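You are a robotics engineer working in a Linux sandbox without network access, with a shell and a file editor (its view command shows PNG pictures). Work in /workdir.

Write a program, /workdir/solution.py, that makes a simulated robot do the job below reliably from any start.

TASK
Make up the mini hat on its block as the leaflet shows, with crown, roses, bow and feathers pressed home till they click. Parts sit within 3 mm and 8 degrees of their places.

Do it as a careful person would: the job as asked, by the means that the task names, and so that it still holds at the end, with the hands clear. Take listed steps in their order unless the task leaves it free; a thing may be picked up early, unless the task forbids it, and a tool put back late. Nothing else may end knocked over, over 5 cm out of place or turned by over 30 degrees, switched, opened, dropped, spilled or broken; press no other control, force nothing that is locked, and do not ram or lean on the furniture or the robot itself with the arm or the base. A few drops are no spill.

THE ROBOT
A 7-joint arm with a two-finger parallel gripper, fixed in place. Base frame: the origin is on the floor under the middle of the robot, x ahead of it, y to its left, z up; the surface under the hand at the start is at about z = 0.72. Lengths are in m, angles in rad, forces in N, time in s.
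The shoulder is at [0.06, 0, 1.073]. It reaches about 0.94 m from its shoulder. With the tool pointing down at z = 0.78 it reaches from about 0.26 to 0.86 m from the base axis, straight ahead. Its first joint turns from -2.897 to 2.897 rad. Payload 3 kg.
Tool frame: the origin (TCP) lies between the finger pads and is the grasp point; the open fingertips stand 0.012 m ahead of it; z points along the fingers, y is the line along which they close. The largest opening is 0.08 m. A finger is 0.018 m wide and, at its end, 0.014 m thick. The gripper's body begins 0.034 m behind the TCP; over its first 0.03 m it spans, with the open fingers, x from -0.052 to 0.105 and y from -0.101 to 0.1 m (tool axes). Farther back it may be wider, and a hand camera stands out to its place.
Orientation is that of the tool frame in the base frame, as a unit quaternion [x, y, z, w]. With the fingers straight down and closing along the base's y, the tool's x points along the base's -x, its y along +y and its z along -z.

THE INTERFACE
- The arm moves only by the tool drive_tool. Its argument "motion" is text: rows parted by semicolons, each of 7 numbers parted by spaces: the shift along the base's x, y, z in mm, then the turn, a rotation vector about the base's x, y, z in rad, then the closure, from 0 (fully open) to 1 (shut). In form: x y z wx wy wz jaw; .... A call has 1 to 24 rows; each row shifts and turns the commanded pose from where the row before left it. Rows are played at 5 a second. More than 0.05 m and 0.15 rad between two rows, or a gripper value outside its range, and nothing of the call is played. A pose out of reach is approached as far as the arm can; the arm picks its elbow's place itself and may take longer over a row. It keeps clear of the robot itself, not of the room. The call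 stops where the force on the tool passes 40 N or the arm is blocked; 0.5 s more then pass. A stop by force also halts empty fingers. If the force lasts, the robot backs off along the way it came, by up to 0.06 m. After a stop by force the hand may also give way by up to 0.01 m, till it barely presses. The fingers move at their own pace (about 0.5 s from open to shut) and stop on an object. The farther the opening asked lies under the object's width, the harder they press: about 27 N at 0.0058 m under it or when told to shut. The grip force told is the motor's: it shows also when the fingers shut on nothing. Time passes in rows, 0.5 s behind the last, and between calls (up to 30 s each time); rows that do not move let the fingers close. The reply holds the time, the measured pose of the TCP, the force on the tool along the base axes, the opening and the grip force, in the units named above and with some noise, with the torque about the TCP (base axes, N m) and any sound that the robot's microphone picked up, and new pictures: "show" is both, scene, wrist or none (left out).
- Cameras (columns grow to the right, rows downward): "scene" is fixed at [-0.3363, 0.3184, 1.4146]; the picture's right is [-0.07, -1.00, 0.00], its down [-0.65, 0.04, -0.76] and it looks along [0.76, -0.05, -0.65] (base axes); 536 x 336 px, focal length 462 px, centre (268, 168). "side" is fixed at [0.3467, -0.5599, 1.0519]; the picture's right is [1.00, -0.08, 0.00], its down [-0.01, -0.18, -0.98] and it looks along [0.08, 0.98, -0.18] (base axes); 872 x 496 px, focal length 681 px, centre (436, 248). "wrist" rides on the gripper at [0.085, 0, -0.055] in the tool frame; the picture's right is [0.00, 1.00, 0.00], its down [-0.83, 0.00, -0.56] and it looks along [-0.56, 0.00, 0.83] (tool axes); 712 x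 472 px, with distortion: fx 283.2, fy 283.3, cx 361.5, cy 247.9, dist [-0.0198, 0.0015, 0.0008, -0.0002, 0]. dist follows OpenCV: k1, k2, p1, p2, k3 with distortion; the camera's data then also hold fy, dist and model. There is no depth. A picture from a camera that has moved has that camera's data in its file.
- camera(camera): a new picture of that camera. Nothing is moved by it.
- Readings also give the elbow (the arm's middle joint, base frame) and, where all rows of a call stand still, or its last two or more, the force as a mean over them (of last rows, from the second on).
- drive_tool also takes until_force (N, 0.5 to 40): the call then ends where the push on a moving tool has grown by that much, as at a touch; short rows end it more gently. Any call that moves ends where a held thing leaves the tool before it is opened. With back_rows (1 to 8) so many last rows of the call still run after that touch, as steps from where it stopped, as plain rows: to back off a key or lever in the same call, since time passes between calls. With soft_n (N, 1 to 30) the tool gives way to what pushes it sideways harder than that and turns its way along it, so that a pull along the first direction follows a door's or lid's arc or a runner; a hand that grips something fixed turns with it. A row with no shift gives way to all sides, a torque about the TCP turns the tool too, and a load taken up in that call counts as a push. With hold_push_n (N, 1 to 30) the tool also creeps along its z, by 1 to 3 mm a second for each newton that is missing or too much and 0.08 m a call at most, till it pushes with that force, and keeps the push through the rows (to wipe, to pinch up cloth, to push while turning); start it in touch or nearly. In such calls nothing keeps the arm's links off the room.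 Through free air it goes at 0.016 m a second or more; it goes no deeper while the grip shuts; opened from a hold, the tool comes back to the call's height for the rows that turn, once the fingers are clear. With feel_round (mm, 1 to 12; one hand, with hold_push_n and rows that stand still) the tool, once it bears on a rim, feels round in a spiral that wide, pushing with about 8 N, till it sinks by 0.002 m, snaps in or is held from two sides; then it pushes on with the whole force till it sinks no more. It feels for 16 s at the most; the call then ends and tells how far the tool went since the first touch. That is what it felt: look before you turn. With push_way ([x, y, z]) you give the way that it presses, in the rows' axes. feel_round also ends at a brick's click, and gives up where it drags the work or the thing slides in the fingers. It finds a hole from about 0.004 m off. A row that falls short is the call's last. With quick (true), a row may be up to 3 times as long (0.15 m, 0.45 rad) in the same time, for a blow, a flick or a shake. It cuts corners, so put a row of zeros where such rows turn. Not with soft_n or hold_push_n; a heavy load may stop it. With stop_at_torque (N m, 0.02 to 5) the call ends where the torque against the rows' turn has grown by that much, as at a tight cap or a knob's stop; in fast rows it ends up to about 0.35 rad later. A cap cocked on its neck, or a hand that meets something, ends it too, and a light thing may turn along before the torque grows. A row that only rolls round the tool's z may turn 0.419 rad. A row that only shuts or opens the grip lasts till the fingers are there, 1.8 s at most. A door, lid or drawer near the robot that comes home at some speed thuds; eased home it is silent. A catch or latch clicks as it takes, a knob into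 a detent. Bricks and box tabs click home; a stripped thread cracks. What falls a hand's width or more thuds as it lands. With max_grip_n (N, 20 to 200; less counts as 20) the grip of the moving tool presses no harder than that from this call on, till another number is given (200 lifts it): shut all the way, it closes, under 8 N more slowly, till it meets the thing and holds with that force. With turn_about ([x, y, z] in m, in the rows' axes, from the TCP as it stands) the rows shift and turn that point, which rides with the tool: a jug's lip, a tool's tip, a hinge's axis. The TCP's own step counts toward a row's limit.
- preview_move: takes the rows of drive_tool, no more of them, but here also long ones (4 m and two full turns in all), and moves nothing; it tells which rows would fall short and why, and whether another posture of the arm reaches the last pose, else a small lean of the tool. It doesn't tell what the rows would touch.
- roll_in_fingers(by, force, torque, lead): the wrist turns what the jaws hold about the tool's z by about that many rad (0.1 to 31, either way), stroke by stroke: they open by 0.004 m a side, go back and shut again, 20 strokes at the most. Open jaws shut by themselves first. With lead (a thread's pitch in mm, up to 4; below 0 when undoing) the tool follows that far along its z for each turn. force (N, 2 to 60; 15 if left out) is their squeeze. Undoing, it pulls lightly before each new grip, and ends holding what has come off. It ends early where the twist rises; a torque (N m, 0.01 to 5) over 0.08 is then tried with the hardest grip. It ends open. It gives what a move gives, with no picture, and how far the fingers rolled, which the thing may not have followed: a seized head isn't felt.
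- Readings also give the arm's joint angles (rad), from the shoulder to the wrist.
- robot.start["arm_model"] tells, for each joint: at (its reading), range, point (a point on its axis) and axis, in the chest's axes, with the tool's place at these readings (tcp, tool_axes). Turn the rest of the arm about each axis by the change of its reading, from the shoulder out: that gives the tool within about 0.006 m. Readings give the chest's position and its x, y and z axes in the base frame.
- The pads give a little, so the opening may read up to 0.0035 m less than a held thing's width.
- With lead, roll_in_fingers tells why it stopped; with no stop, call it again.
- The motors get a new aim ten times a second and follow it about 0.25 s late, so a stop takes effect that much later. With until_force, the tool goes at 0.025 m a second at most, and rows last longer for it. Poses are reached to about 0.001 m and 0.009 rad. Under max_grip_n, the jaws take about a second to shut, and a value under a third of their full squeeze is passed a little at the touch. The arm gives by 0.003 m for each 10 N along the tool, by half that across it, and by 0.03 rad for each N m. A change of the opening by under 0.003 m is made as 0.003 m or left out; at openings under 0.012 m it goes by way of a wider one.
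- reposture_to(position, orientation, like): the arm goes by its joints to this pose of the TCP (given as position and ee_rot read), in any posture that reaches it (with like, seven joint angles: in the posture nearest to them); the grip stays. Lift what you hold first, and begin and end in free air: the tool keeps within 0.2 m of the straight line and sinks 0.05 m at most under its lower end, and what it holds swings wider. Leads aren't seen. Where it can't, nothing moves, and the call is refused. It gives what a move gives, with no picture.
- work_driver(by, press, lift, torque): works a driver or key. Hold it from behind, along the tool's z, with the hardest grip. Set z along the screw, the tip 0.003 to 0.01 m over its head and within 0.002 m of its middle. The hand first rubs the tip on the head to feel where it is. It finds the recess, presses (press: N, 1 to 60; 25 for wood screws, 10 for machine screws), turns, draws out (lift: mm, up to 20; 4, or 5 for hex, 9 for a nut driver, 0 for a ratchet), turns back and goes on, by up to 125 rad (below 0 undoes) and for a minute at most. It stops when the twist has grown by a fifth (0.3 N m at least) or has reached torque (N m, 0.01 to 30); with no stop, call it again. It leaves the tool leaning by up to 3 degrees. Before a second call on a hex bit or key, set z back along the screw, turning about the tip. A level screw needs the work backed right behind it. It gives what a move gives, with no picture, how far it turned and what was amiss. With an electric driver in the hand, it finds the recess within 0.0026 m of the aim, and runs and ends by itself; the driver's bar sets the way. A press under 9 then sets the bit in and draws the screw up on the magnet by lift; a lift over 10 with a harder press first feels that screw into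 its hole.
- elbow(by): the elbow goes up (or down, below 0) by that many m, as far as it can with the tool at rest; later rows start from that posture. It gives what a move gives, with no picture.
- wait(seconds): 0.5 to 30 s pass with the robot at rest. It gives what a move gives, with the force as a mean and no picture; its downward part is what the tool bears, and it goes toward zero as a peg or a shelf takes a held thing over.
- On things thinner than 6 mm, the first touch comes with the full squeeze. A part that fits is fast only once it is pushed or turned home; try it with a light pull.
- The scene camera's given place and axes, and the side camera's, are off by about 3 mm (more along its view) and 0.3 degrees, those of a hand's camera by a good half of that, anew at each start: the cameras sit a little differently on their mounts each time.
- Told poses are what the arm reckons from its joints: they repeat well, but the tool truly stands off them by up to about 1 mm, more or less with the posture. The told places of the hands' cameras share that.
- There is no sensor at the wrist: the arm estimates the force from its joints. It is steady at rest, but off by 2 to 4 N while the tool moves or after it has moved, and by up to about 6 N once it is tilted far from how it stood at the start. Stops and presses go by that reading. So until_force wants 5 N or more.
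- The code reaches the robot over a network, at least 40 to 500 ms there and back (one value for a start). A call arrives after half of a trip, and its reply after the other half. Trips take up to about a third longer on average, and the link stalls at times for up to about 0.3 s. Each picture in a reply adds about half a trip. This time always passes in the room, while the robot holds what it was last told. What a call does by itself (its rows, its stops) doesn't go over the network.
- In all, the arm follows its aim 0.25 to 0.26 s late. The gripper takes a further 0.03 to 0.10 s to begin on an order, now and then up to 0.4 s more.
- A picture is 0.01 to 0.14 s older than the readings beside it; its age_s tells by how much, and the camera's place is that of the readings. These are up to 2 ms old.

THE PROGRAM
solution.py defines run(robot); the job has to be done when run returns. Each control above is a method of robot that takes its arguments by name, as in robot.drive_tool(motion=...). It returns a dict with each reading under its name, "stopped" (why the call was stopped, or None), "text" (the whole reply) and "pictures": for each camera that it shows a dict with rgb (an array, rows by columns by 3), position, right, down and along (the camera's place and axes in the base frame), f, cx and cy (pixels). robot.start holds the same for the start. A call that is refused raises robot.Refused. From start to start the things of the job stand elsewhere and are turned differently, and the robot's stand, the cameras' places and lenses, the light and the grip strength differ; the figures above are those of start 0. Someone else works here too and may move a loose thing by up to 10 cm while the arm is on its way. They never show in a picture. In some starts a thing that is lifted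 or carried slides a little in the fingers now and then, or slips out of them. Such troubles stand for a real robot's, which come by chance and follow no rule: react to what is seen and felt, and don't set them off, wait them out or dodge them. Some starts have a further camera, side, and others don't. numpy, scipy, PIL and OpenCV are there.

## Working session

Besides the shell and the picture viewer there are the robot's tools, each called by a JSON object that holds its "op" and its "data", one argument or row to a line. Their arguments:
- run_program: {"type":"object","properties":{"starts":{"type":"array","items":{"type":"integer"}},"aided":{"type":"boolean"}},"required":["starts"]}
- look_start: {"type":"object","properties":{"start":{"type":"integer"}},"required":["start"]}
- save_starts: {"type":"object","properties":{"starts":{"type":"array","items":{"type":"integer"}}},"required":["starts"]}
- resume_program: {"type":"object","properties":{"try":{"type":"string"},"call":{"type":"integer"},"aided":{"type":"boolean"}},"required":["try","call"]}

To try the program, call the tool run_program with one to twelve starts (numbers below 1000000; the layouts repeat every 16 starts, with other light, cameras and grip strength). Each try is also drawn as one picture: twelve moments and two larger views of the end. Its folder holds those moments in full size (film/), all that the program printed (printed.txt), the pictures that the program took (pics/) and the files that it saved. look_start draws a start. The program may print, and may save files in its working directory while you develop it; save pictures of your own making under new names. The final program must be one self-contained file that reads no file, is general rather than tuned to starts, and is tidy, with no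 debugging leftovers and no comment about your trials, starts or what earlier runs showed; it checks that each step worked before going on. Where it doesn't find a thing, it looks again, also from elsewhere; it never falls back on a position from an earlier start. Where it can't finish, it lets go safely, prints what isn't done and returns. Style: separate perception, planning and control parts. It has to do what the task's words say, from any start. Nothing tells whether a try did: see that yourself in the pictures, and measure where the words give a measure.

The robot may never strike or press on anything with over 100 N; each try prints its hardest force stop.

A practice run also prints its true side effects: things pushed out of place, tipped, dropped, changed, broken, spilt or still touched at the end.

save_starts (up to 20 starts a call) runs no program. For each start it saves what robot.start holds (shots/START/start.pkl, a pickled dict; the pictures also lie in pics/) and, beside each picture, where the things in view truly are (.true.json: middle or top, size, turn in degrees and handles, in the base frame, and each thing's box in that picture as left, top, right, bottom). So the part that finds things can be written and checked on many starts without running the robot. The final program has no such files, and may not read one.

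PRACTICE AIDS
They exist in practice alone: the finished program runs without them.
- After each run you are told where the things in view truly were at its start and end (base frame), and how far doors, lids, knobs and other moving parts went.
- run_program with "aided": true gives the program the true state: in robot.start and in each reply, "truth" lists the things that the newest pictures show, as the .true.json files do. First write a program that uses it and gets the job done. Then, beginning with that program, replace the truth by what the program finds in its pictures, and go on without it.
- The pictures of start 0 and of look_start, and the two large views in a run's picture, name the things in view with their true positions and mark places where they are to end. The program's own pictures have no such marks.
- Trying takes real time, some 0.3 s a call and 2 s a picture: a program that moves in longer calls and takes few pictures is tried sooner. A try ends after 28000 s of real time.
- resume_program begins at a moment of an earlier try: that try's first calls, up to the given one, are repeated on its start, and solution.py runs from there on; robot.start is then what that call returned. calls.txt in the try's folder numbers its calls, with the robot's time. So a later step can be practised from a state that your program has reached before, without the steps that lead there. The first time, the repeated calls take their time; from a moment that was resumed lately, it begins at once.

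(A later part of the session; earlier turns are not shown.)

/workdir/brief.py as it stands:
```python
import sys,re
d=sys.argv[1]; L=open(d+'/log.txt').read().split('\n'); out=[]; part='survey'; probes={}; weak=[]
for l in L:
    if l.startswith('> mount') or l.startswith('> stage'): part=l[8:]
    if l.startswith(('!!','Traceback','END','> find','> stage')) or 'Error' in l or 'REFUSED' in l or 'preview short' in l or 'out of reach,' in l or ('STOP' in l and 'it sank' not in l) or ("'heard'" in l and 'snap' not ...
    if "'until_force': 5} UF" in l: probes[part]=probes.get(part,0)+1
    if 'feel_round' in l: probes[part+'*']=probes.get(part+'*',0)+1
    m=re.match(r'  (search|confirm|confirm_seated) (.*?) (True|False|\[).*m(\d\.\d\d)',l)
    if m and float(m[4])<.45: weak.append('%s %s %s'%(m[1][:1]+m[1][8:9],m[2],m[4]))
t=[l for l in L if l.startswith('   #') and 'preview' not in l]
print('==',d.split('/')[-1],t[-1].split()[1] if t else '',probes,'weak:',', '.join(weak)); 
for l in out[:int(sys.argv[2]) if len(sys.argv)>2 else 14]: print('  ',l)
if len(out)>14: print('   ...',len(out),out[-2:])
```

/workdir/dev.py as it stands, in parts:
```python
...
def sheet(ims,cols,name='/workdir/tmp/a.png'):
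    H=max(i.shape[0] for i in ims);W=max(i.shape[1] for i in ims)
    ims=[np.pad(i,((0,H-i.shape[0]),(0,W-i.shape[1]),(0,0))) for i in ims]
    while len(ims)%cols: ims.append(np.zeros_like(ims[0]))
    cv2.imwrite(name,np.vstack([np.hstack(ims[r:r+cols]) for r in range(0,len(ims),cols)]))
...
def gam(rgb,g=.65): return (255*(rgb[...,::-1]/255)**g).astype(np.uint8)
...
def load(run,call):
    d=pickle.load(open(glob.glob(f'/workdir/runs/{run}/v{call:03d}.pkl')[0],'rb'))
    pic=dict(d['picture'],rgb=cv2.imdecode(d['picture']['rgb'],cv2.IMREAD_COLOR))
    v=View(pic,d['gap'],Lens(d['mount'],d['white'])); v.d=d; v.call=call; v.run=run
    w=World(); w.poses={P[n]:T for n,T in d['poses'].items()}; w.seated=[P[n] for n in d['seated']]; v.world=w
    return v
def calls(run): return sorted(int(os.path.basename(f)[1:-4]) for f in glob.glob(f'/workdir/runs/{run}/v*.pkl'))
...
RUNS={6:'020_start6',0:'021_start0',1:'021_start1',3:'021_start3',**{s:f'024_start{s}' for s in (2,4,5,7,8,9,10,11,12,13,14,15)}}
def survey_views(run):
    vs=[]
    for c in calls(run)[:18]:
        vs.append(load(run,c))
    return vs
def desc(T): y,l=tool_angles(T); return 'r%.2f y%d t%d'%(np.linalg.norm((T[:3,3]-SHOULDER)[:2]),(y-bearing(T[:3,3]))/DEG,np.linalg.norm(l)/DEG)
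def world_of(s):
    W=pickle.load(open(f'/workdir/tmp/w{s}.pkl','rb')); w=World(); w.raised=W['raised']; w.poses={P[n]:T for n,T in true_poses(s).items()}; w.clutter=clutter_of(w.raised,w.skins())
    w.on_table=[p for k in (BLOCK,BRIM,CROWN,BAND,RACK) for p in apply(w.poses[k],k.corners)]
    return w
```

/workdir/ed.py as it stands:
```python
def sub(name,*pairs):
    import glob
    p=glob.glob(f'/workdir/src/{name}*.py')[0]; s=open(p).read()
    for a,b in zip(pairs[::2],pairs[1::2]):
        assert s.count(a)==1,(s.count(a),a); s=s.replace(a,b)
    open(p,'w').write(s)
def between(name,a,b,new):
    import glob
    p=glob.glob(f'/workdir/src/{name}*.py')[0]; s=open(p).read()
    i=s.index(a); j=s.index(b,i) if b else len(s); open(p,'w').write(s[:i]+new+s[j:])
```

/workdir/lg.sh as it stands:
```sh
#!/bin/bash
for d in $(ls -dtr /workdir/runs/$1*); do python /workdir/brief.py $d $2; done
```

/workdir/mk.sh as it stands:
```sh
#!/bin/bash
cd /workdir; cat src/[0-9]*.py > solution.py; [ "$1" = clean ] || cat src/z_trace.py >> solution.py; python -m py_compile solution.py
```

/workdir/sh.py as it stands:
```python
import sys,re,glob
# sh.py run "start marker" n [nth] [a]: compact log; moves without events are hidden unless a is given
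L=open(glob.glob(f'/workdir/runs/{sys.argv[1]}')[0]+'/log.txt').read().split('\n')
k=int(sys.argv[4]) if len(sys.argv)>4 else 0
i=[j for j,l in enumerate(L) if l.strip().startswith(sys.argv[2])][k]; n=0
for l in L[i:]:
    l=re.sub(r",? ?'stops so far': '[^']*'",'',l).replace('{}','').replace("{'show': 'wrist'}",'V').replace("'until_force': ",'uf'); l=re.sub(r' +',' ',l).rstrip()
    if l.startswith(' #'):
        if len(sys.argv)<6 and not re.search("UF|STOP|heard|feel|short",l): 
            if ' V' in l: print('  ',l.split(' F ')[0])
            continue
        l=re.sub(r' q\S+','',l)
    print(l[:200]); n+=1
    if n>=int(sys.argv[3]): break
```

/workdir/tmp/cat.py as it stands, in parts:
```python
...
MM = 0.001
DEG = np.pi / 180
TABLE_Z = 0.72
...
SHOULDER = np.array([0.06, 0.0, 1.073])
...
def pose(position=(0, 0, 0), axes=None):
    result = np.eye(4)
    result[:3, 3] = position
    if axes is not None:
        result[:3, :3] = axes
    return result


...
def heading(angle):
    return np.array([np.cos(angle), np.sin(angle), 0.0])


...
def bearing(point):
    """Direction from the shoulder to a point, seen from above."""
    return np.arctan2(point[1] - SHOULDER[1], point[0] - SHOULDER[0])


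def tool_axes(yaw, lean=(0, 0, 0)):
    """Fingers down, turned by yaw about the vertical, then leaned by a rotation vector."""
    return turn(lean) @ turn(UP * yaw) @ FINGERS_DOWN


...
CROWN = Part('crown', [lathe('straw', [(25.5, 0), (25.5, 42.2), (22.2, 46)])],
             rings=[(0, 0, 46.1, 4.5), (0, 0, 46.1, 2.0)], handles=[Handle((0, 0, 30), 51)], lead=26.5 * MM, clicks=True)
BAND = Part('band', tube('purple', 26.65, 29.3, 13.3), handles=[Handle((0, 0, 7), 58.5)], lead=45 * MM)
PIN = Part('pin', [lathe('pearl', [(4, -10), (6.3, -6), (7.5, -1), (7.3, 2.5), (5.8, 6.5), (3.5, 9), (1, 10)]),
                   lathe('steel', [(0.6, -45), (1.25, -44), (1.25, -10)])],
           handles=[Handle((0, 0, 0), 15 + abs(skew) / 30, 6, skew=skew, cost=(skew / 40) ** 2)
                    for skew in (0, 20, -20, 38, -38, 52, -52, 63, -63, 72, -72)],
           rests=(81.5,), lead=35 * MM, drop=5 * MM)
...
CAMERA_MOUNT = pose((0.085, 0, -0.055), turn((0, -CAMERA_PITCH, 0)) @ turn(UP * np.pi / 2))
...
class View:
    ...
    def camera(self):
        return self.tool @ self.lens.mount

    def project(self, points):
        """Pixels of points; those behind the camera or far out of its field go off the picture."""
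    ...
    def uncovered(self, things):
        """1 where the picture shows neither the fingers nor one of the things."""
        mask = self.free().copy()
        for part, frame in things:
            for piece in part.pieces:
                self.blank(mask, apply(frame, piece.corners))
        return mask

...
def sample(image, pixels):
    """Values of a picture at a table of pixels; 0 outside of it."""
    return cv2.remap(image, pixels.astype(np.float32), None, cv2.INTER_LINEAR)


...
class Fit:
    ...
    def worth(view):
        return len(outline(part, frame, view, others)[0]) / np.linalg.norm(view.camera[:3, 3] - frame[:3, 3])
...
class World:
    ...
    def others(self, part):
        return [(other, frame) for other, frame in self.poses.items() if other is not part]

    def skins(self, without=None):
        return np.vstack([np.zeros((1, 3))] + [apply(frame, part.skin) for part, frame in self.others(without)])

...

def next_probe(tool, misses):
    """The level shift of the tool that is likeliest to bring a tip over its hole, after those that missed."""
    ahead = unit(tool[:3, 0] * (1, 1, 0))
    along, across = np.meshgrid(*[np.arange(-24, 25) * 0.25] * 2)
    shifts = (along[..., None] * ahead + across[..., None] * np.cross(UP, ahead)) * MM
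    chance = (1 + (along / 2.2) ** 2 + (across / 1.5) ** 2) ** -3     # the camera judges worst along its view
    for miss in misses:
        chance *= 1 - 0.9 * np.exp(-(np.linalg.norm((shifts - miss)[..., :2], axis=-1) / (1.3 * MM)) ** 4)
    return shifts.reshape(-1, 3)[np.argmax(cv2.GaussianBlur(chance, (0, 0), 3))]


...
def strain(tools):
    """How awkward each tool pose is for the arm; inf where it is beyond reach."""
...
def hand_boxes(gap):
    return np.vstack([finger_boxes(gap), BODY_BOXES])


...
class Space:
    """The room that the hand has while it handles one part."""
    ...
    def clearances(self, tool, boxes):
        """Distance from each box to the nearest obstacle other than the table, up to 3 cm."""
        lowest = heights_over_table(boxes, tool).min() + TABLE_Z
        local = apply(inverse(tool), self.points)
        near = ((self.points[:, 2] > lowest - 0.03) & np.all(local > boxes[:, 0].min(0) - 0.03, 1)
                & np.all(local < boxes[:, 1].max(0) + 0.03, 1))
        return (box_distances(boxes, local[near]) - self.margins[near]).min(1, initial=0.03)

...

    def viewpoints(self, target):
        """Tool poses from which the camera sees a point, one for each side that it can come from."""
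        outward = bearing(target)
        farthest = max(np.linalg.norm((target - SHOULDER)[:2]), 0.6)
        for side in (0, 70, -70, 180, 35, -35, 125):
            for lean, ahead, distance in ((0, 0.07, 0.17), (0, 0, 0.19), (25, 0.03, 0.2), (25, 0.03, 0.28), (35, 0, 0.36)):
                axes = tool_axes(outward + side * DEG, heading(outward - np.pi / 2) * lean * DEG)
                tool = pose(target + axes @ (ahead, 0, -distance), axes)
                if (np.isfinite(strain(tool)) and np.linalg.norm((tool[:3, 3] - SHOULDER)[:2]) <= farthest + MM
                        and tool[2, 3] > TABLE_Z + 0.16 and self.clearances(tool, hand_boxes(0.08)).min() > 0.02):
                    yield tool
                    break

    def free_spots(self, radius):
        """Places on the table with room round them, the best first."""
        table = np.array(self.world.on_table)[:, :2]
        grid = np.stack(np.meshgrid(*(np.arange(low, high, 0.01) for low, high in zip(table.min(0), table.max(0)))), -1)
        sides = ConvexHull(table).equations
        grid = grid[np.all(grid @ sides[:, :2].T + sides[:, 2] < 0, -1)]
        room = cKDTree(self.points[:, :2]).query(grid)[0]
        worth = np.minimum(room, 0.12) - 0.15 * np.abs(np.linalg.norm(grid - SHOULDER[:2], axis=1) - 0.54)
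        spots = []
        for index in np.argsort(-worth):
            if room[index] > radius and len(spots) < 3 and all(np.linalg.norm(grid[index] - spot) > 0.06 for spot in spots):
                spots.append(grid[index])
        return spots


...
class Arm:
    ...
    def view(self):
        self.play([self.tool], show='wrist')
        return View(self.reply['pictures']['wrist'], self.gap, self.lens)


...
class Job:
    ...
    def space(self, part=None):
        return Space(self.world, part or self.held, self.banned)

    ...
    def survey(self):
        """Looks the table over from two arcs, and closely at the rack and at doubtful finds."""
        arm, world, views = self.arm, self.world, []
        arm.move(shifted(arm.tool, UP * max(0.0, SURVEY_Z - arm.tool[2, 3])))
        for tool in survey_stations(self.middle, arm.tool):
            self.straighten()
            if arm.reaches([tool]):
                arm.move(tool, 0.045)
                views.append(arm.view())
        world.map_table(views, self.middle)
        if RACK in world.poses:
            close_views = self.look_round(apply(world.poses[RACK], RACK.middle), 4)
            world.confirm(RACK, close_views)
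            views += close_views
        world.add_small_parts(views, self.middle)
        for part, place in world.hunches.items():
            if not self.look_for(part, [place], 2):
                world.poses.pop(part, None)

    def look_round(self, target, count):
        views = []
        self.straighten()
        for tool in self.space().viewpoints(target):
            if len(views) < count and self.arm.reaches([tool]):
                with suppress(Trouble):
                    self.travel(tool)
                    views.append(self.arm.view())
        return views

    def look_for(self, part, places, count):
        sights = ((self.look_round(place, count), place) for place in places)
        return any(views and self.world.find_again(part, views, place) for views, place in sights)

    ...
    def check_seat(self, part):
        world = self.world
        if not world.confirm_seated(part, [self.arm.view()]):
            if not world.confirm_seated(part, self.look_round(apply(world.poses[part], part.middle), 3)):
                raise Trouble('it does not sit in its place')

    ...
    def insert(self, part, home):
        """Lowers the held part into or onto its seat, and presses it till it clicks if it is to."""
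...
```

```bash
cd /workdir && python - <<'E'
from ed import *
sub('50',"def next_probe",'''def blind_spots(world, views):
    """Places on the table beside the known things, those first that the views have shown worst."""
    things, ticks = world.others(None), np.arange(-1, 1, 0.01)
    grid = np.stack(np.meshgrid(ticks, ticks, TABLE_Z + 7 * MM), -1)[:, :, 0]
    shown = sum(sample(view.uncovered(things), view.project(grid))
                / np.linalg.norm(grid - view.camera[:3, 3], axis=-1) ** 2 for view in views)
    beside, clear = (cKDTree(points[:, :2]).query(grid[..., :2], distance_upper_bound=0.1)[0]
                     for points in (world.skins(), np.vstack([world.skins(), world.clutter])))
    chosen = (clear > 0.014) & (beside < 0.06) & (np.linalg.norm(grid[..., :2], axis=-1) > 0.25)
    return spaced(grid[chosen][np.argsort(shown[chosen])], 0.1, 5)


def spaced(places, distance, count):
    """The first few places that lie well apart."""
    kept = []
    for place in places:
        if len(kept) < count and all(np.linalg.norm(place - other) > distance for other in kept):
            kept.append(place)
    return kept


def next_probe''',
'''        spots = []
        for index in np.argsort(-worth):
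            if room[index] > radius and len(spots) < 3 and all(np.linalg.norm(grid[index] - spot) > 0.06 for spot in spots):
                spots.append(grid[index])
        return spots
''','''        return spaced(grid[room > radius][np.argsort(-worth[room > radius])], 0.06, 3)
''')
between('50',"    def viewpoints","    def free_spots",'''    def hides(self, target, tool):
        """Whether something stands between a point and the camera."""
        way, offsets = (tool @ CAMERA_MOUNT)[:3, 3] - target, self.points - target
        shares = np.clip(offsets @ way / (way @ way), 0, 1)
        return np.linalg.norm(offsets - np.outer(shares, way), axis=1).min() < 8 * MM

    def viewpoints(self, target):
        """Tool poses that aim the camera at a point, one for each side that it can come from; clear views first."""
        outward, tools = bearing(target), []
        farthest = max(np.linalg.norm((target - SHOULDER)[:2]), 0.6)
        for side in (0, 70, -70, 180, 35, -35, 125):
            for lean, ahead, distance in ((0, 0.07, 0.17), (0, 0, 0.19), (25, 0.03, 0.2), (25, 0.03, 0.28), (35, 0, 0.36)):
                axes = tool_axes(outward + side * DEG, heading(outward - np.pi / 2) * lean * DEG)
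                tool = pose(target + axes @ (ahead, 0, -distance), axes)
                if (np.isfinite(strain(tool)) and np.linalg.norm((tool[:3, 3] - SHOULDER)[:2]) <= farthest + MM
                        and tool[2, 3] > TABLE_Z + 0.16 and self.clearances(tool, hand_boxes(0.08)).min() > 0.02):
                    tools.append(tool)
                    break
        return sorted(tools, key=lambda tool: self.hides(target, tool))

''')
sub('70',"""                world.poses.pop(part, None)
""","""                world.poses.pop(part, None)
        for part in (CROWN, BAND, PIN):
            if part not in world.poses:
                self.look_for(part, blind_spots(world, views), 2)
""","def look_round(self, target, count):","def look_round(self, target, count, part=None):",
"self.space().viewpoints(target)","self.space(part).viewpoints(target)",
"(self.look_round(place, count), place)","(self.look_round(place, count, part), place)",
"part.middle), 3)):\n                raise","part.middle), 3, part)):\n                raise")
E
cat > tmp/b1.py <<'E'
import sys; sys.path.insert(0,'.')
from dev import *
for s in (13,14,9,11):
    w=world_of(s); c=w.poses.pop(PIN)[:3,3]; vs=survey_views(RUNS[s]); t0=time.time()
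    sp=blind_spots(w,vs); S=Space(w)
    print(s,[int(np.linalg.norm(p-c)*1000) for p in sp],[[ (desc(t),S.hides(c,t)) for t in S.viewpoints(p)[:2]] for p in sp[:2]],time.time()-t0)
E
python tmp/b1.py
```

```text
13 [26, 183, 692, 254, 243] [[('r0.76 y74 t0', np.True_), ('r0.76 y-74 t0', np.False_)], [('r0.73 y75 t0', np.False_), ('r0.73 y-75 t0', np.False_)]] 0.3469412326812744
14 [60, 284, 235, 69, 189] [[('r0.77 y-74 t0', np.True_), ('r0.79 y179 t0', np.False_)], [('r0.70 y75 t0', np.True_), ('r0.70 y-75 t0', np.True_)]] 0.32315683364868164
9 [279, 46, 158, 259, 515] [[('r0.71 y75 t0', np.False_), ('r0.71 y-75 t0', np.False_)], [('r0.79 y74 t0', np.False_), ('r0.79 y-74 t0', np.False_)]] 0.3276972770690918
11 [532, 77, 555, 287, 195] [[('r0.74 y75 t0', np.False_), ('r0.74 y-75 t0', np.False_)], [('r0.70 y-75 t0', np.False_), ('r0.72 y180 t0', np.False_)]] 0.32848310470581055
```

```bash
cd /workdir && ./mk.sh
```

```text
(no output)
```

{"op": "run_program", "data": {
  "starts": [18,20,23,24,26,29],
  "aided": true
}}

```text
start 18: the program ran to its end; ended at 586 s after 312 calls; force stops 0; side effects: none; picture: runs/026_start18/film.png
truly, at the start (base frame, m): hat block middle [0.316, 0.468, 0.749], turned -165.0 degrees; straw hat brim middle [0.046, 0.618, 0.729], turned -139.0 degrees; hat band middle [0.122, 0.494, 0.726], turned 72.0 degrees; pearl hatpin middle [0.229, 0.315, 0.725], turned 39.0 degrees; straw hat crown middle [0.185, 0.388, 0.743], turned 73.0 degrees; hat feather middle [0.498, 0.42, 0.799], turned -50.0 degrees; hat rose middle [0.395, 0.263, 0.769], turned -50.0 degrees; hat rose middle [0.402, 0.348, 0.769], turned -50.0 degrees; hat rose middle [0.356, 0.309, 0.769], turned -50.0 degrees; hat bow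 middle [0.441, 0.302, 0.768], turned -50.0 degrees; hat feather middle [0.537, 0.374, 0.799], turned -50.0 degrees; trimmings block middle [0.444, 0.344, 0.742], turned -50.0 degrees
truly, at the end (base frame, m): hat block middle [0.316, 0.468, 0.749], turned -165.0 degrees; straw hat brim middle [0.317, 0.468, 0.757], turned -74.0 degrees; hat band middle [0.317, 0.467, 0.759], turned 58.0 degrees; pearl hatpin middle [0.317, 0.467, 0.79], turned 105.0 degrees; straw hat crown middle [0.317, 0.468, 0.775], turned 59.0 degrees; hat feather middle [0.336, 0.51, 0.798], turned -73.0 degrees; hat rose middle [0.29, 0.512, 0.767], turned -74.0 degrees; hat rose middle [0.266, 0.476, 0.767], turned -74.0 degrees; hat rose middle [0.278, 0.433, 0.767], turned -74.0 degrees; hat bow middle [0.318, 0.416, 0.766], turned -74.0 degrees; hat feather middle [0.359, 0.428, 0.798], turned -74.0 degrees; trimmings block middle [0.444, 0.344, 0.742], turned -50.0 degrees; mini hat leaflet middle [0.478, 0.653, 0.853], turned -45.0 degrees
The hat is made up.

start 20: the program ran to its end; ended at 627 s after 400 calls; force stops 0; side effects: none; picture: runs/026_start20/film.png
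truly, at the start (base frame, m): hat block middle [0.362, 0.442, 0.749], turned 82.0 degrees; straw hat brim middle [0.155, 0.55, 0.729], turned -90.0 degrees; hat band middle [0.257, 0.692, 0.726], turned -168.0 degrees; pearl hatpin middle [0.551, 0.194, 0.725], turned -65.0 degrees; straw hat crown middle [0.287, 0.317, 0.743], turned -145.0 degrees; hat feather middle [0.542, 0.384, 0.799], turned -41.0 degrees; hat rose middle [0.464, 0.213, 0.769], turned -41.0 degrees; hat rose middle [0.458, 0.298, 0.769], turned -41.0 degrees; hat rose middle [0.419, 0.253, 0.769], turned -41.0 degrees; hat bow middle [0.503, 0.259, 0.768], turned -41.0 degrees; hat feather middle [0.587, 0.345, 0.799], turned -41.0 degrees; little balloon middle [-0.032, 0.689, 0.763], turned -45.0 degrees; little balloon middle [0.011, 0.732, 0.763], turned -45.0 degrees; brass pole middle [-0.076, 0.733, 0.788], turned -45.0 degrees; brass pole middle [-0.033, 0.776, 0.788], turned -45.0 degrees; little balloon middle [0.053, 0.774, 0.763], turned -45.0 degrees
truly, at the end (base frame, m): hat block middle [0.356, 0.44, 0.749], turned 80.0 degrees; straw hat brim middle [0.3, 0.624, 0.737], turned -32.0 degrees; hat band middle [0.258, 0.691, 0.727], turned -171.0 degrees; pearl hatpin middle [0.551, 0.194, 0.725], turned -65.0 degrees; straw hat crown middle [0.301, 0.622, 0.755], turned -88.0 degrees; hat feather middle [0.542, 0.384, 0.799], turned -41.0 degrees; hat rose middle [0.464, 0.213, 0.769], turned -41.0 degrees; hat rose middle [0.458, 0.298, 0.769], turned -41.0 degrees; hat rose middle [0.419, 0.253, 0.769], turned -41.0 degrees; hat bow middle [0.503, 0.259, 0.768], turned -41.0 degrees; hat feather middle [0.587, 0.345, 0.799], turned -41.0 degrees; brass pole middle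 [-0.076, 0.733, 0.788], turned -45.0 degrees; little balloon middle [-0.032, 0.689, 0.763], turned -45.0 degrees; brass pole middle [-0.033, 0.776, 0.788], turned -45.0 degrees; little balloon middle [0.011, 0.732, 0.763], turned -45.0 degrees; brass pole middle [0.009, 0.818, 0.788], turned -45.0 degrees
Stopped: the band is nowhere to be seen. Not done: band, red rose, pink rose, yellow rose, bow, left feather, right feather, pin

start 23: the program ran to its end; ended at 645 s after 423 calls; force stops 0; side effects: none; picture: runs/026_start23/film.png
truly, at the start (base frame, m): hat block middle [0.377, 0.398, 0.749], turned 132.0 degrees; straw hat brim middle [0.218, 0.556, 0.729], turned 54.0 degrees; hat band middle [0.387, 0.744, 0.726], turned -93.0 degrees; pearl hatpin middle [0.407, 0.293, 0.725], turned 115.0 degrees; straw hat crown middle [0.489, 0.537, 0.743], turned -49.0 degrees; hat feather middle [0.604, 0.332, 0.799], turned -24.0 degrees; hat rose middle [0.58, 0.146, 0.769], turned -24.0 degrees; hat rose middle [0.55, 0.225, 0.769], turned -24.0 degrees; hat rose middle [0.525, 0.17, 0.769], turned -24.0 degrees; hat bow middle [0.604, 0.201, 0.768], turned -24.0 degrees; hat feather middle [0.659, 0.308, 0.799], turned -24.0 degrees; little balloon middle [0.074, 0.654, 0.763], turned -45.0 degrees; trimmings block middle [0.589, 0.24, 0.742], turned -24.0 degrees; little balloon middle [0.117, 0.697, 0.763], turned -45.0 degrees
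truly, at the end (base frame, m): hat block middle [0.397, 0.405, 0.749], turned 132.0 degrees; straw hat brim middle [0.396, 0.405, 0.757], turned 7.0 degrees; hat band middle [0.396, 0.404, 0.759], turned -146.0 degrees; pearl hatpin middle [0.396, 0.405, 0.79], turned -146.0 degrees; straw hat crown middle [0.396, 0.405, 0.775], turned 33.0 degrees; hat feather middle [0.357, 0.43, 0.798], turned 7.0 degrees; hat rose middle [0.348, 0.385, 0.767], turned 8.0 degrees; hat rose middle [0.38, 0.355, 0.767], turned 7.0 degrees; hat rose middle [0.424, 0.361, 0.767], turned 7.0 degrees; hat bow middle [0.448, 0.398, 0.766], turned 7.0 degrees; hat feather middle [0.442, 0.441, 0.798], turned 6.0 degrees; trimmings block middle [0.589, 0.24, 0.742], turned -24.0 degrees; mini hat leaflet middle [0.647, 0.603, 0.853], turned -43.0 degrees
brim: it does not sit in its place
The hat is made up.

start 24: the program ran to its end; ended at 658 s after 349 calls; force stops 0; side effects: none; picture: runs/026_start24/film.png
truly, at the start (base frame, m): hat block middle [0.429, 0.314, 0.749], turned -166.0 degrees; straw hat brim middle [0.212, 0.423, 0.729], turned 31.0 degrees; hat band middle [0.293, 0.715, 0.726], turned 165.0 degrees; pearl hatpin middle [0.474, 0.095, 0.725], turned -122.0 degrees; straw hat crown middle [0.342, 0.529, 0.743], turned -64.0 degrees; hat feather middle [0.66, 0.312, 0.799], turned -53.0 degrees; hat rose middle [0.549, 0.161, 0.769], turned -53.0 degrees; hat rose middle [0.561, 0.245, 0.769], turned -53.0 degrees; hat rose middle [0.513, 0.209, 0.769], turned -53.0 degrees; hat bow middle [0.597, 0.197, 0.768], turned -53.0 degrees; hat feather middle [0.697, 0.264, 0.799], turned -53.0 degrees; little balloon middle [0.039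, 0.619, 0.763], turned -45.0 degrees; little balloon middle [0.081, 0.661, 0.763], turned -45.0 degrees; brass pole middle [-0.005, 0.663, 0.788], turned -45.0 degrees; brass pole middle [0.037, 0.705, 0.788], turned -45.0 degrees; little balloon middle [0.124, 0.704, 0.763], turned -45.0 degrees
truly, at the end (base frame, m): hat block middle [0.435, 0.312, 0.749], turned -166.0 degrees; straw hat brim middle [0.435, 0.311, 0.757], turned -3.0 degrees; hat band middle [0.434, 0.312, 0.759], turned 43.0 degrees; pearl hatpin middle [0.435, 0.311, 0.79], turned -153.0 degrees; straw hat crown middle [0.435, 0.311, 0.775], turned -141.0 degrees; hat feather middle [0.401, 0.343, 0.798], turned -3.0 degrees; hat rose middle [0.384, 0.3, 0.767], turned -3.0 degrees; hat rose middle [0.411, 0.265, 0.767], turned -2.0 degrees; hat rose middle [0.455, 0.263, 0.767], turned -2.0 degrees; hat bow middle [0.484, 0.295, 0.766], turned 177.0 degrees; hat feather middle [0.486, 0.339, 0.798], turned -3.0 degrees; trimmings block middle [0.603, 0.239, 0.742], turned -53.0 degrees; mini hat leaflet middle [0.615, 0.575, 0.853], turned -45.0 degrees
The hat is made up.

start 26: the program ran to its end; ended at 598 s after 353 calls; force stops 0; side effects: none; picture: runs/026_start26/film.png
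truly, at the start (base frame, m): hat block middle [0.229, 0.363, 0.749], turned 42.0 degrees; straw hat brim middle [0.075, 0.528, 0.729], turned 62.0 degrees; hat band middle [0.185, 0.644, 0.726], turned -71.0 degrees; pearl hatpin middle [0.411, 0.524, 0.725], turned -145.0 degrees; straw hat crown middle [0.367, 0.452, 0.743], turned -118.0 degrees; hat feather middle [0.456, 0.407, 0.799], turned -46.0 degrees; hat rose middle [0.362, 0.244, 0.769], turned -46.0 degrees; hat rose middle [0.364, 0.329, 0.769], turned -46.0 degrees; hat rose middle [0.321, 0.288, 0.769], turned -46.0 degrees; hat bow middle [0.406, 0.286, 0.768], turned -46.0 degrees; hat feather middle [0.498, 0.363, 0.799], turned -46.0 degrees; trimmings block middle [0.407, 0.328, 0.742], turned -46.0 degrees; mini hat leaflet middle [0.425, 0.688, 0.853], turned -44.0 degrees
truly, at the end (base frame, m): hat block middle [0.237, 0.363, 0.749], turned 43.0 degrees; straw hat brim middle [0.237, 0.363, 0.757], turned 22.0 degrees; hat band middle [0.185, 0.644, 0.726], turned -71.0 degrees; pearl hatpin middle [0.411, 0.524, 0.725], turned -145.0 degrees; straw hat crown middle [0.367, 0.452, 0.743], turned -118.0 degrees; hat feather middle [0.456, 0.407, 0.799], turned -46.0 degrees; hat rose middle [0.362, 0.244, 0.769], turned -46.0 degrees; hat rose middle [0.364, 0.329, 0.769], turned -46.0 degrees; hat rose middle [0.321, 0.288, 0.769], turned -46.0 degrees; hat bow middle [0.406, 0.286, 0.768], turned -46.0 degrees; hat feather middle [0.498, 0.363, 0.799], turned -46.0 degrees; brass pole middle [-0.182, 0.769, 0.788], turned -45.0 degrees; little balloon middle [-0.138, 0.725, 0.763], turned -45.0 degrees; brass pole middle [-0.139, 0.811, 0.788], turned -45.0 degrees; little balloon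 middle [-0.096, 0.767, 0.763], turned -45.0 degrees; brass pole middle [-0.097, 0.853, 0.788], turned -45.0 degrees
brim: it does not sit in its place
Stopped: the brim is nowhere to be seen. Not done: brim, crown, band, red rose, pink rose, yellow rose, bow, left feather, right feather, pin

start 29: the program ran to its end; ended at 1120 s after 639 calls; force stops 0; side effects: none; picture: runs/026_start29/film.png
truly, at the start (base frame, m): hat block middle [0.529, 0.336, 0.749], turned 113.0 degrees; straw hat brim middle [0.273, 0.527, 0.729], turned 136.0 degrees; hat band middle [0.393, 0.62, 0.726], turned -99.0 degrees; pearl hatpin middle [0.799, 0.259, 0.725], turned -156.0 degrees; straw hat crown middle [0.646, 0.394, 0.743], turned 141.0 degrees; hat feather middle [0.709, 0.277, 0.799], turned -39.0 degrees; hat rose middle [0.636, 0.104, 0.769], turned -39.0 degrees; hat rose middle [0.628, 0.188, 0.769], turned -39.0 degrees; hat rose middle [0.59, 0.141, 0.769], turned -39.0 degrees; hat bow middle [0.674, 0.15, 0.768], turned -39.0 degrees; hat feather middle [0.756, 0.239, 0.799], turned -39.0 degrees; little balloon middle [0.109, 0.619, 0.763], turned -45.0 degrees; little balloon middle [0.152, 0.661, 0.763], turned -45.0 degrees; little balloon middle [0.194, 0.704, 0.763], turned -45.0 degrees; brass pole middle [0.066, 0.663, 0.788], turned -45.0 degrees; brass pole middle [0.108, 0.705, 0.788], turned -45.0 degrees
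truly, at the end (base frame, m): hat block middle [0.529, 0.336, 0.749], turned 113.0 degrees; straw hat brim middle [0.528, 0.335, 0.757], turned -8.0 degrees; hat band middle [0.528, 0.335, 0.759], turned -167.0 degrees; pearl hatpin middle [0.528, 0.334, 0.79], turned -159.0 degrees; straw hat crown middle [0.528, 0.335, 0.775], turned 103.0 degrees; hat feather middle [0.497, 0.37, 0.798], turned -7.0 degrees; hat rose middle [0.477, 0.329, 0.767], turned -8.0 degrees; hat rose middle [0.5, 0.291, 0.767], turned -8.0 degrees; hat rose middle [0.544, 0.285, 0.767], turned -8.0 degrees; hat bow middle [0.576, 0.315, 0.766], turned 170.0 degrees; hat feather middle [0.582, 0.358, 0.798], turned -8.0 degrees; trimmings block middle [0.669, 0.192, 0.742], turned -39.0 degrees; mini hat leaflet middle [0.685, 0.572, 0.853], turned -45.0 degrees
The hat is made up.
```

```bash
cd /workdir; ./lg.sh 026 10; python sh.py 026_start26 "> line_up brim" 22
```

```text
== 026_start18 586s {'pink rose': 5} weak: c right feather 0.34, cs pin 0.25
   > stage pin
   !! The hat is made up.
   END cpu 69s views 61 calls 312
== 026_start26 598s {} weak: cs brim 0.17, cs brim 0.23, c brim 0.25, s brim 0.00, s brim 0.36, s brim 0.00, s block 0.18, s brim 0.41, s brim 0.00, s brim 0.18, s brim 0.13, s brim 0.00, s brim 0.00, s brim 0.16, s brim 0.14, s brim 0.33, s brim 0.13, s brim 0.00, s brim 0.00, s brim 0.15, s brim 0.07, s brim 0.21, s brim 0.02, s brim 0.16
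   !! brim: it does not sit in its place
   > find brim
   #287 preview short: row 1, 2 (row 1: the arm would meet the robot's body; short by 0.096 m and 0.052 rad; no clear posture reaches the last pose from here; it d
   #288 preview short: row 2, 3 (row 2: the arm would meet the robot's body; short by 0.141 m and 0.454 rad; another posture of the arm reaches the last pose)
   #289 preview short: row 1, 2 (row 1: the arm would meet the robot's body; short by 0.143 m and 0.209 rad; no clear posture reaches the last pose from here; it d
   #290 preview short: row 2, 3, 4, 5 (row 2: the arm would meet the robot's body; short by 0.039 m and 0.227 rad; another posture of the arm reaches the last pose
   #291 preview short: row 1, 2 (row 1: the arm would meet the robot's body; short by 0.096 m and 0.157 rad; another posture of the arm reaches the last pose)
   #292 preview short: row 1, 2 (row 1: the arm would meet the robot's body; short by 0.096 m and 0.035 rad; no clear posture reaches the last pose from here; it d
   #319 529s [-176.7 429.4 963.7 y0 l0] g57.8 q-0.68    {'out of reach, approached as far as the arm can': "row 7 (row 7: the arm would meet the robot's body; short by 0.018 m and 0.0 rad)"}
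   #320 529s [-176.6 429.6 961.3 y0 l0] g57.8 q-0.68    {'out of reach, approached as far as the arm can': "row 1 (row 1: the arm would meet the robot's body; short by 0.016 m and 0.0 rad)"}
== 026_start20 627s {'crown*': 1} weak: cs crown 0.35, cs crown 0.39, c band 0.00, s band 0.14, s band 0.00, s band 0.00, s band 0.28, s band 0.07, s band 0.00, s band 0.09, s band 0.00, s band 0.07, s band 0.11, s band 0.09, s band 0.07, s band 0.10, s band 0.14, s band 0.04, s band 0.00, s band 0.09, s band 0.00, s band 0.00, s band 0.00, s band 0.00, s band 0.00, s band 0.00, s band 0.00, s band 0.00, s band 0.00
   > find band
   !! Stopped: the band is nowhere to be seen. Not done: band, red rose, pink rose, yellow rose, bow, left feather, right feather, pin
   END cpu 89s views 101 calls 400
== 026_start24 658s {'pink rose': 4, 'bow': 1, 'right feather': 2, 'pin': 1} weak: cs brim 0.20, cs brim 0.29, c brim 0.37, c right feather 0.30, cs right feather 0.42
   > stage pin
   !! The hat is made up.
   END cpu 64s views 65 calls 349
== 026_start23 645s {} weak: c brim 0.08, cs brim 0.18, cs brim 0.22, c brim 0.32, cs brim 0.20, cs brim 0.26, c brim 0.35, cs crown 0.39, c brim 0.28
   > stage pin
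   > find brim
   !! brim: it does not sit in its place
   > stage band
   > stage pin
   !! The hat is made up.
   END cpu 93s views 84 calls 423
== 026_start29 1120s {'bow': 1, 'pin': 3} weak: s pin 0.28, s pin 0.33, s pin 0.32, s pin 0.38, s pin 0.35, s pin 0.37, s pin 0.31, c right feather 0.35, s pin 0.25, s pin 0.31, s pin 0.30, s pin 0.33, s pin 0.40, s pin 0.44, s pin 0.33, s pin 0.35, s pin 0.36, s pin 0.35, s pin 0.37, s pin 0.41, s pin 0.36, s pin 0.37, cs pin 0.39
   > find pin
   #546 preview short: row 1, 2 (row 1: the arm would meet the robot's body; short by 0.097 m and 0.052 rad; another posture of the arm reaches the last pose)
   #547 preview short: row 2, 3 (row 2: the arm would meet the robot's body; short by 0.14 m and 0.454 rad; another posture of the arm reaches the last pose)
   #548 preview short: row 1, 2 (row 1: the arm would meet the robot's body; short by 0.144 m and 0.209 rad; another posture of the arm reaches the last pose)
   #549 preview short: row 2, 3, 4, 5 (row 2: the arm would meet the robot's body; short by 0.039 m and 0.227 rad; another posture of the arm reaches the last pose
   #550 preview short: row 1, 2 (row 1: the arm would meet the robot's body; short by 0.097 m and 0.175 rad; another posture of the arm reaches the last pose)
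   #551 preview short: row 1, 2 (row 1: the arm would meet the robot's body; short by 0.097 m and 0.035 rad; another posture of the arm reaches the last pose)
   > stage pin
   > stage pin
   !! The hat is made up.
> line_up brim
    #77 125s [224.6 401.4 813.3 y27 l0]
 held brim m0.53(s0.64 c0.68 n517) d[ 0.2 -0. -0.1] r[-0. 0.1 -0. ]; m0.53(s0.65 c0.67 n517) d[ 0.3 0. -0.2] r[-0.1 0.2 -0.1]; err(-0.5 0.2 -0.2) true y20 t0
 confirm block True [228.2 362.7 720.0 y0.0 t0.0] m0.82(s0.84 c0.96 n31) err(-0.8 -0.3 -0.0) true y42 t0 (0.1s)
> insert brim
 #79 130s [228.2 363.4 766.5 y30 l0] F [-0.7, 1.5, 0.1] g42.9 {uf7} UF
> release
    #85 136s [225.4 363.2 816.0 y30 l0]
 confirm_seated brim False [228.9 363.1 747.8 y22.0 t0.3] off [ 0.6 0.4 -0.2] m0.17(s0.29 c0.35 n449) err(-8.1 0.2 0.0) true y22 t0 (0.1s)
    #89 140s [228.6 362.9 947.0 y0 l0]
    #93 144s [278.3 314.0 927.6 y80 l0]
    #96 150s [158.8 368.9 926.9 y-80 l0]
 confirm_seated brim False [228.5 363.1 750.0 y20.7 t0.3] off [0.3 0.4 2.1] m0.23(s0.38 c0.37 n1032) err(-8.4 0.1 2.2) true y22 t0 (0.4s)
!! brim: it does not sit in its place
> mount brim
> withdraw
 plan brim cost 0.8 h[ 0. 0. 11.] grip [0. 0. 8.] at [228.3 363.1 766.6 y30 l0] to [228.2 362.7 767.0 y30 l0] (1.3s)
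> take brim
    #103 163s [228.2 363.2 816.8 y30 l0]
 confirm brim False [234.7 363.8 747.5 y19.3 t0.3] m0.25(s0.35 c0.53 n446) err(-2.3 0.9 -0.3) true y22 t0 (0.2s)
> find brim
> withdraw
    #109 170s [228.8 363.5 947.2 y0 l0]
    #113 174s [278.2 313.0 927.1 y80 l0]
    #116 180s [158.4 368.3 926.7 y-80 l0]
 search brim [0.0 0.0 0.0 y0.0 t0.0] m0.00 (0.2s)
> withdraw
    #122 188s [355.7 280.5 912.2 y-0 l0]
    #125 192s [434.8 265.0 911.8 y78 l0]
    #128 197s [343.4 359.8 911.8 y-78 l0]
 search brim [218.5 386.9 720.0 y11.0 t0.0] m0.36 (10.5s)
    #132 213s [228.5 362.3 939.2 y-0 l0]
    #136 217s [278.0 313.0 920.2 y80 l0]
    #140 223s [158.2 369.3 918.6 y-80 l0]
 search brim [0.0 0.0 0.0 y0.0 t0.0] m0.00 (0.2s)
> survey
    #144 228s [421.0 269.9 1060.2 y0 l0]
> withdraw
```

```bash
cd /workdir && python sh.py 026_start26 "> insert brim" 11 0 a;  python sh.py 026_start24 "> insert brim" 11 0 a; python sh.py 026_start23 "> insert brim" 11 0 a; python sh.py 026_start20 "> insert crown" 16 0 a;python sh.py 026_start18 "> insert brim" 11 0 a
```

```text
> insert brim
 #78 126s [228.4 363.2 802.5 y29 l1] F [-0.9, 2.0, -1.8] g42.9
 #79 130s [228.2 363.4 766.5 y30 l0] F [-0.7, 1.5, 0.1] g42.9 {uf7} UF
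> release
 #80 131s [225.7 363.0 766.1 y30 l0] F [-8.3, 1.0, 0.3] g78.6
 #81 132s [224.9 361.8 776.6 y30 l0] F [-6.4, 0.3, -4.0] g78.6
 #82 133s [224.8 362.8 778.0 y30 l1] F [-9.6, -0.5, -4.4] g78.6
 #83 134s [228.2 363.9 818.0 y30 l0] F [-1.4, 2.3, -1.5] g79.7
 #84 135s [225.1 363.1 815.8 y30 l0] F [-0.2, 0.6, -0.3] g79.7
 #85 136s [225.4 363.2 816.0 y30 l0] F [-0.2, 0.6, -0.4] g79.7 V
 confirm_seated brim False [228.9 363.1 747.8 y22.0 t0.3] off [ 0.6 0.4 -0.2] m0.17(s0.29 c0.35 n449) err(-8.1 0.2 0.0) true y22 t0 (0.1s)
> insert brim
 #77 157s [428.6 314.5 802.6 y30 l0] F [1.9, 1.8, -0.4] g42.6
 #78 161s [428.7 315.1 767.0 y30 l0] F [1.1, 1.0, 1.3] g42.6 {uf7}
> release
 #79 162s [426.1 316.0 765.5 y29 l0] F [-5.0, 3.3, 0.9] g79.0
 #80 164s [425.1 315.5 775.9 y29 l0] F [-6.4, 4.1, -5.0] g78.7
 #81 165s [429.2 314.6 815.5 y30 l0] F [1.3, 0.6, -2.5] g79.5
 #82 166s [424.5 315.9 814.2 y29 l0] F [2.6, 0.7, -0.7] g79.5
 #83 168s [424.6 315.9 814.3 y29 l0] F [2.4, 1.0, -0.8] g79.5 V
 confirm_seated brim False [429.7 314.5 748.2 y-7.0 t0.2] off [1. 0.1 0.1] m0.20(s0.31 c0.41 n446) err(-4.2 2.6 0.4) true y-2 t0 (0.2s)
 #85 171s [425.1 315.4 927.7 y29 l0] F [-0.5, 1.1, -0.9] g79.5
> insert brim
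 #115 189s [375.4 396.6 802.8 y29 l1] F [0.6, -1.0, -1.4] g42.6
 #116 193s [376.6 397.7 766.8 y30 l0] F [0.8, -0.5, 0.1] g42.6 {uf7} UF
> release
 #117 194s [373.8 398.3 766.4 y30 l0] F [-5.4, 1.1, 1.2] g79.0
 #118 195s [373.1 397.6 776.8 y30 l0] F [-6.0, 0.6, -2.4] g78.7
 #119 196s [376.6 397.7 816.5 y30 l0] F [0.9, -0.6, 0.1] g79.4
 #120 197s [373.1 397.5 815.5 y29 l1] F [0.4, -0.2, -0.2] g79.4
 #121 198s [373.2 397.6 815.6 y29 l1] F [0.4, -0.2, 0.0] g79.4 V
 confirm_seated brim False [377.5 397.9 748.0 y5.0 t0.4] off [1.2 0.2 0.1] m0.18(s0.32 c0.32 n444) err(-8.4 0.9 0.2) true y10 t0 (0.1s)
 #123 200s [372.7 397.7 926.5 y30 l0] F [0.9, -0.9, -1.1] g79.4
> insert crown
 #98 157s [361.6 441.5 813.5 y45 l0] F [-0.5, 1.5, 1.9] g49.8
 #99 160s [362.8 440.5 792.5 y45 l1] F [-1.7, 2.4, 1.4] g49.8 {uf7} UF
 #100 162s [362.5 440.8 781.6 y45 l1] F [-2.4, 0.3, 5.0] g49.8 {'hold_push_n': 15, 'feel_round': 4, 'push_way': [0, 0, -1]} STOP stopped in row 3: it sank and bears again, or is held from two sides; t
> release
 #101 164s [367.4 441.5 783.2 y45 l1] F [5.7, 1.4, 2.5] g78.0
 #102 165s [362.7 440.6 792.9 y45 l1] F [0.6, 0.7, -2.5] g79.6
 #103 166s [368.0 441.8 795.2 y45 l1] F [-1.3, 1.5, -0.9] g79.7
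 #104 167s [367.8 441.8 833.2 y45 l1] F [-0.7, 1.2, -1.3] g79.8
 #105 168s [367.9 442.0 833.4 y45 l1] F [-0.7, 1.1, -1.5] g79.8 V
 confirm_seated crown False [361.6 440.9 753.4 y10.5 t0.3] off [-0.4 0.1 2. ] m0.35(s0.37 c0.93 n117) err(8.8 0.9 -50.6) true y-135 t1 (0.1s)
 #107 169s [367.5 442.3 944.9 y45 l1] F [-0.6, 2.1, -1.2] g79.8
 #108 171s [323.1 382.3 943.8 y-0 l0] F [-1.5, 2.5, -0.4] g79.8
 #109 172s [323.2 382.7 943.8 y0 l0] F [-1.5, 2.5, -0.4] g79.8 V
 #111 175s [403.8 383.9 945.5 y77 l0] F [-1.9, 0.6, -1.6] g79.8
 #112 176s [403.7 383.8 945.5 y77 l0] F [-1.8, 0.7, -1.4] g79.8 V
> insert brim
 #76 163s [315.5 467.5 803.0 y45 l0] F [0.5, 2.4, 0.5] g42.9
 #77 167s [316.7 466.7 766.6 y45 l0] F [0.0, 2.4, 2.1] g42.9 {uf7}
> release
 #78 169s [317.4 466.7 766.2 y45 l0] F [-1.1, 1.9, 0.1] g79.9
 #79 170s [317.3 466.7 778.6 y45 l0] F [0.5, 2.2, 0.3] g79.9
 #80 171s [317.1 466.7 815.6 y45 l0] F [-1.0, 1.3, -0.1] g79.9
 #81 172s [317.1 466.8 815.7 y45 l0] F [-1.1, 1.2, -0.1] g79.9 V
 confirm_seated brim True [316.6 467.1 748.2 y-73.8 t0.1] off [0. 0. 0.3] m0.61(s0.71 c0.75 n440) err(0.6 -0.9 0.4) true y-74 t0 (0.2s)
> mount crown
 plan crown cost 0.1 h[ 0. 0. 30.] grip [0. 0. 0.] at [184.4 388.9 750.0 y48 l0] to [316.5 467.1 781.4 y45 l0] (0.3s)
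```

```bash
cd /workdir && for d in runs/02[0146]_*; do awk -v d=$d '/^> take crown/{f=1} f&&/^   #/&&/ g(4|5)[0-9]\./{match($0,/ g[0-9.]+/); s=s substr($0,RSTART,RLENGTH)} /^> release/&&f{print d, s; exit}' $d/log.txt; done; python sh.py 026_start20 "> take crown" 16 0 a; cat src/t_dev.py | head -40
```

```text
runs/020_start6  g50.4 g50.4 g50.4 g50.4 g50.4 g50.4 g50.4 g50.4 g50.4 g50.4
runs/021_start0  g50.3 g50.3 g50.3 g50.3 g50.3 g50.3 g50.3 g50.3 g50.3
runs/021_start1  g49.9 g49.9 g49.9 g49.9 g49.9 g49.9 g49.9 g49.9 g49.9
runs/021_start2  g50.6 g50.6 g50.6 g50.6 g50.6 g50.6 g50.6 g50.6 g50.6 g50.6
runs/021_start3  g50.6 g50.6 g50.6 g50.6 g50.6 g50.6 g50.6 g50.6 g50.6 g50.6
runs/024_start10  g50.4 g50.4 g50.4 g50.4 g50.4 g50.4 g50.4 g50.4 g50.4
runs/024_start11  g50.5 g50.5 g50.5 g50.5 g50.5 g50.5 g50.5 g50.5 g50.5
runs/024_start12  g50.5 g50.5 g50.5 g50.5 g50.5 g50.5 g50.5 g50.5 g50.5 g50.5
runs/024_start14  g49.9 g49.9 g49.9 g49.9 g49.9 g49.9 g49.9 g49.9 g49.9 g49.9
runs/024_start15  g50.2 g50.2 g50.2 g50.2 g50.2 g50.2 g50.2 g50.2 g50.2
runs/024_start5  g50.0 g50.0 g50.0 g50.0 g50.0 g50.0 g50.0 g50.0 g50.0
runs/024_start7  g50.4 g50.4 g50.4 g50.4 g50.4 g50.4 g50.4 g50.4 g50.4 g50.4
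runs/024_start9  g50.6 g50.6 g50.6 g50.6 g50.6 g50.6 g50.6 g50.6 g50.6 g50.6
runs/026_start18  g50.7 g50.7 g50.7 g50.7 g50.7 g50.7 g50.7 g50.7 g50.7
runs/026_start20  g49.8 g49.8 g49.8 g49.8 g49.8 g49.8 g49.8 g49.8 g49.8 g49.8
runs/026_start23  g49.4 g49.4 g49.4 g49.4 g49.4 g49.4 g49.4 g49.4 g49.4 g49.4 g49.4 g49.4 g49.8
runs/026_start24  g49.8 g49.8 g49.8 g49.8 g49.8 g49.8 g49.8 g49.8 g49.8 g49.8 g49.8 g49.8 g49.8
runs/026_start29  g50.6 g50.6 g50.6 g50.6 g50.6 g50.6 g50.6 g50.6 g50.6 g50.6
> take crown
 #85 141s [286.8 314.1 816.1 y36 l0] F [-0.6, 1.5, -0.1] g65.0
 #86 142s [286.4 316.1 800.1 y36 l0] F [-0.4, 3.1, 0.7] g65.0
 #87 142s [286.3 315.9 800.2 y36 l0] F [-0.4, 3.1, 0.6] g65.0 V
 confirm crown True [287.2 315.8 720.1 y0.0 t0.0] m0.85(s0.86 c0.99 n117) err(0.2 -1.2 0.1) true y-145 t0 (0.1s)
 #88 143s [287.6 316.0 790.1 y36 l0] F [-1.2, 1.9, 1.0] g65.0
 #89 146s [287.5 316.0 753.8 y36 l0] F [-1.3, 0.8, 1.6] g65.0 {uf7}
 #90 148s [286.8 315.6 750.4 y36 l0] F [-1.7, 1.5, 0.3] g65.0 {uf7}
 #91 149s [286.9 315.6 750.4 y36 l0] F [-1.5, 1.4, 0.0] g49.8
 #92 150s [286.8 315.3 780.6 y36 l0] F [-1.4, 0.7, -0.5] g49.8
 #93 151s [286.9 315.1 780.3 y36 l0] F [-1.2, 1.2, -0.5] g49.8 V
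 held crown m0.85(s0.86 c0.98 n79) d[ 0.2 0. -0.3] r[ 0.6 0.4 -0. ]; m0.87(s0.88 c0.98 n79) d[ 0.2 0. -0.4] r[0.9 0.5 0.1]; err(-0.1 -1.1 -0.4) true y-145 t1
> line_up crown
 #94 152s [286.6 314.8 844.2 y36 l0] F [-0.3, 0.8, 0.5] g49.8
 #95 154s [362.4 441.9 843.4 y45 l0] F [-0.6, 0.0, 0.5] g49.8
 #96 155s [360.8 440.3 824.1 y45 l1] F [-1.2, 1.4, 1.1] g49.8
import pickle
class Dev:
    def __init__(s, robot):
        s.r=robot; s.last=robot.start; s.aim=s.tool; s.jaw=0.0 if robot.start['finger_gap']>.078 else (1.0 if robot.start['finger_force']>5 else 1-robot.start['finger_gap']/.08); s.log=open('log.txt','w'); s.S=[]
    @property
    def tool(s): return pose(s.last['position'],Rotation.from_quat(s.last['ee_rot']).as_matrix())
    def say(s,*a): print(*a,file=s.log,flush=True)
    def rows(s,poses,tag='',**k):
        out=[];a=s.aim
        for p in poses:
            out.append(' '.join('%.5f'%v for v in [*(p[:3,3]-a[:3,3])*1000,*rotvec(p[:3,:3]@a[:3,:3].T),s.jaw])); a=p
        s.aim=a
        while out:
            s.last=s.r.drive_tool(motion=';'.join(out[:24]),**k); out=out[24:]
            if s.last['stopped']: break
        if s.last['stopped'] or 'hold_push_n' in k or 'soft_n' in k: s.aim=s.tool
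        r=s.last
        ex={k:v for k,v in r.items() if not k.startswith(('joints allow','stopped in','mean')) and k not in('t','position','ee_rot','ft_force','ft_torque','finger_gap','finger_force','joint angles','elbow','chest position','chest axes','stopped','text','pictures','truth')}
        s.say(tag,'t',r['t'],'p',r['position'],'F',r['ft_force'],'T',r['ft_torque'],'gap',r['finger_gap'],r['finger_force'],'q',r['joint angles'],(r['stopped'] or '')[:150].replace('the force on the tool changed by as much as was asked; the commanded pose now lies on the row\'s line, as far along as the tool got','UF'),ex or '')
        return r
    def go(s,T,step=.045,tag='',hold=0,**k): return s.rows(glide(s.aim,T,step)+[T]*hold,tag,**k)
    def by(s,d,step=.045,tag='',**k): return s.go(shifted(s.aim,np.array(d,float)),step,tag,**k)
    def grip(s,w,tag='grip',**k): s.jaw=float(np.clip(1-w/.08,0,1)); return s.rows([s.aim]*2,tag,**k)
    def pic(s,name,truth=False):
        r=s.r.camera(camera='wrist'); s.S.append((name,r['pictures']['wrist'],s.last['position'],s.last['ee_rot'],s.last['finger_gap'],r.get('truth')))
        pickle.dump(s.S,open('close.pkl','wb'))
    def truth(s,*names):
        T=s.r.camera(camera='scene').get('truth',[])+s.r.camera(camera='wrist').get('truth',[])
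        T=list({(t['name'],tuple(t['centre'])):t for t in T}.values())
        for t in T:
            if any(n in t['name'] for n in names): s.say('   truth',t['name'],t['centre'],t['yaw'],t['tilt'])
        return T
    def over(s,T,z=.9,tag='over'):
        s.by([0,0,max(0,z-s.aim[2,3])],tag='up'); U=T.copy(); U[2,3]=z; s.go(U,tag=tag)
```

```bash
cd /workdir && cat > tmp/k1.py <<'E'
import sys; sys.path.insert(0,'.')
from dev import *
ims=[]
for r,c in (('026_start20',97),('026_start20',105),('024_start15',98),('024_start15',103)):
    c=[k for k in calls(r) if k<=c][-1]; v=load(r,c); ims.append(cv2.resize(gam(v.rgb[150:400,170:550]),None,fx=2,fy=2,interpolation=cv2.INTER_CUBIC))
sheet(ims,2)
E
python tmp/k1.py
```

```text
(no output)
```

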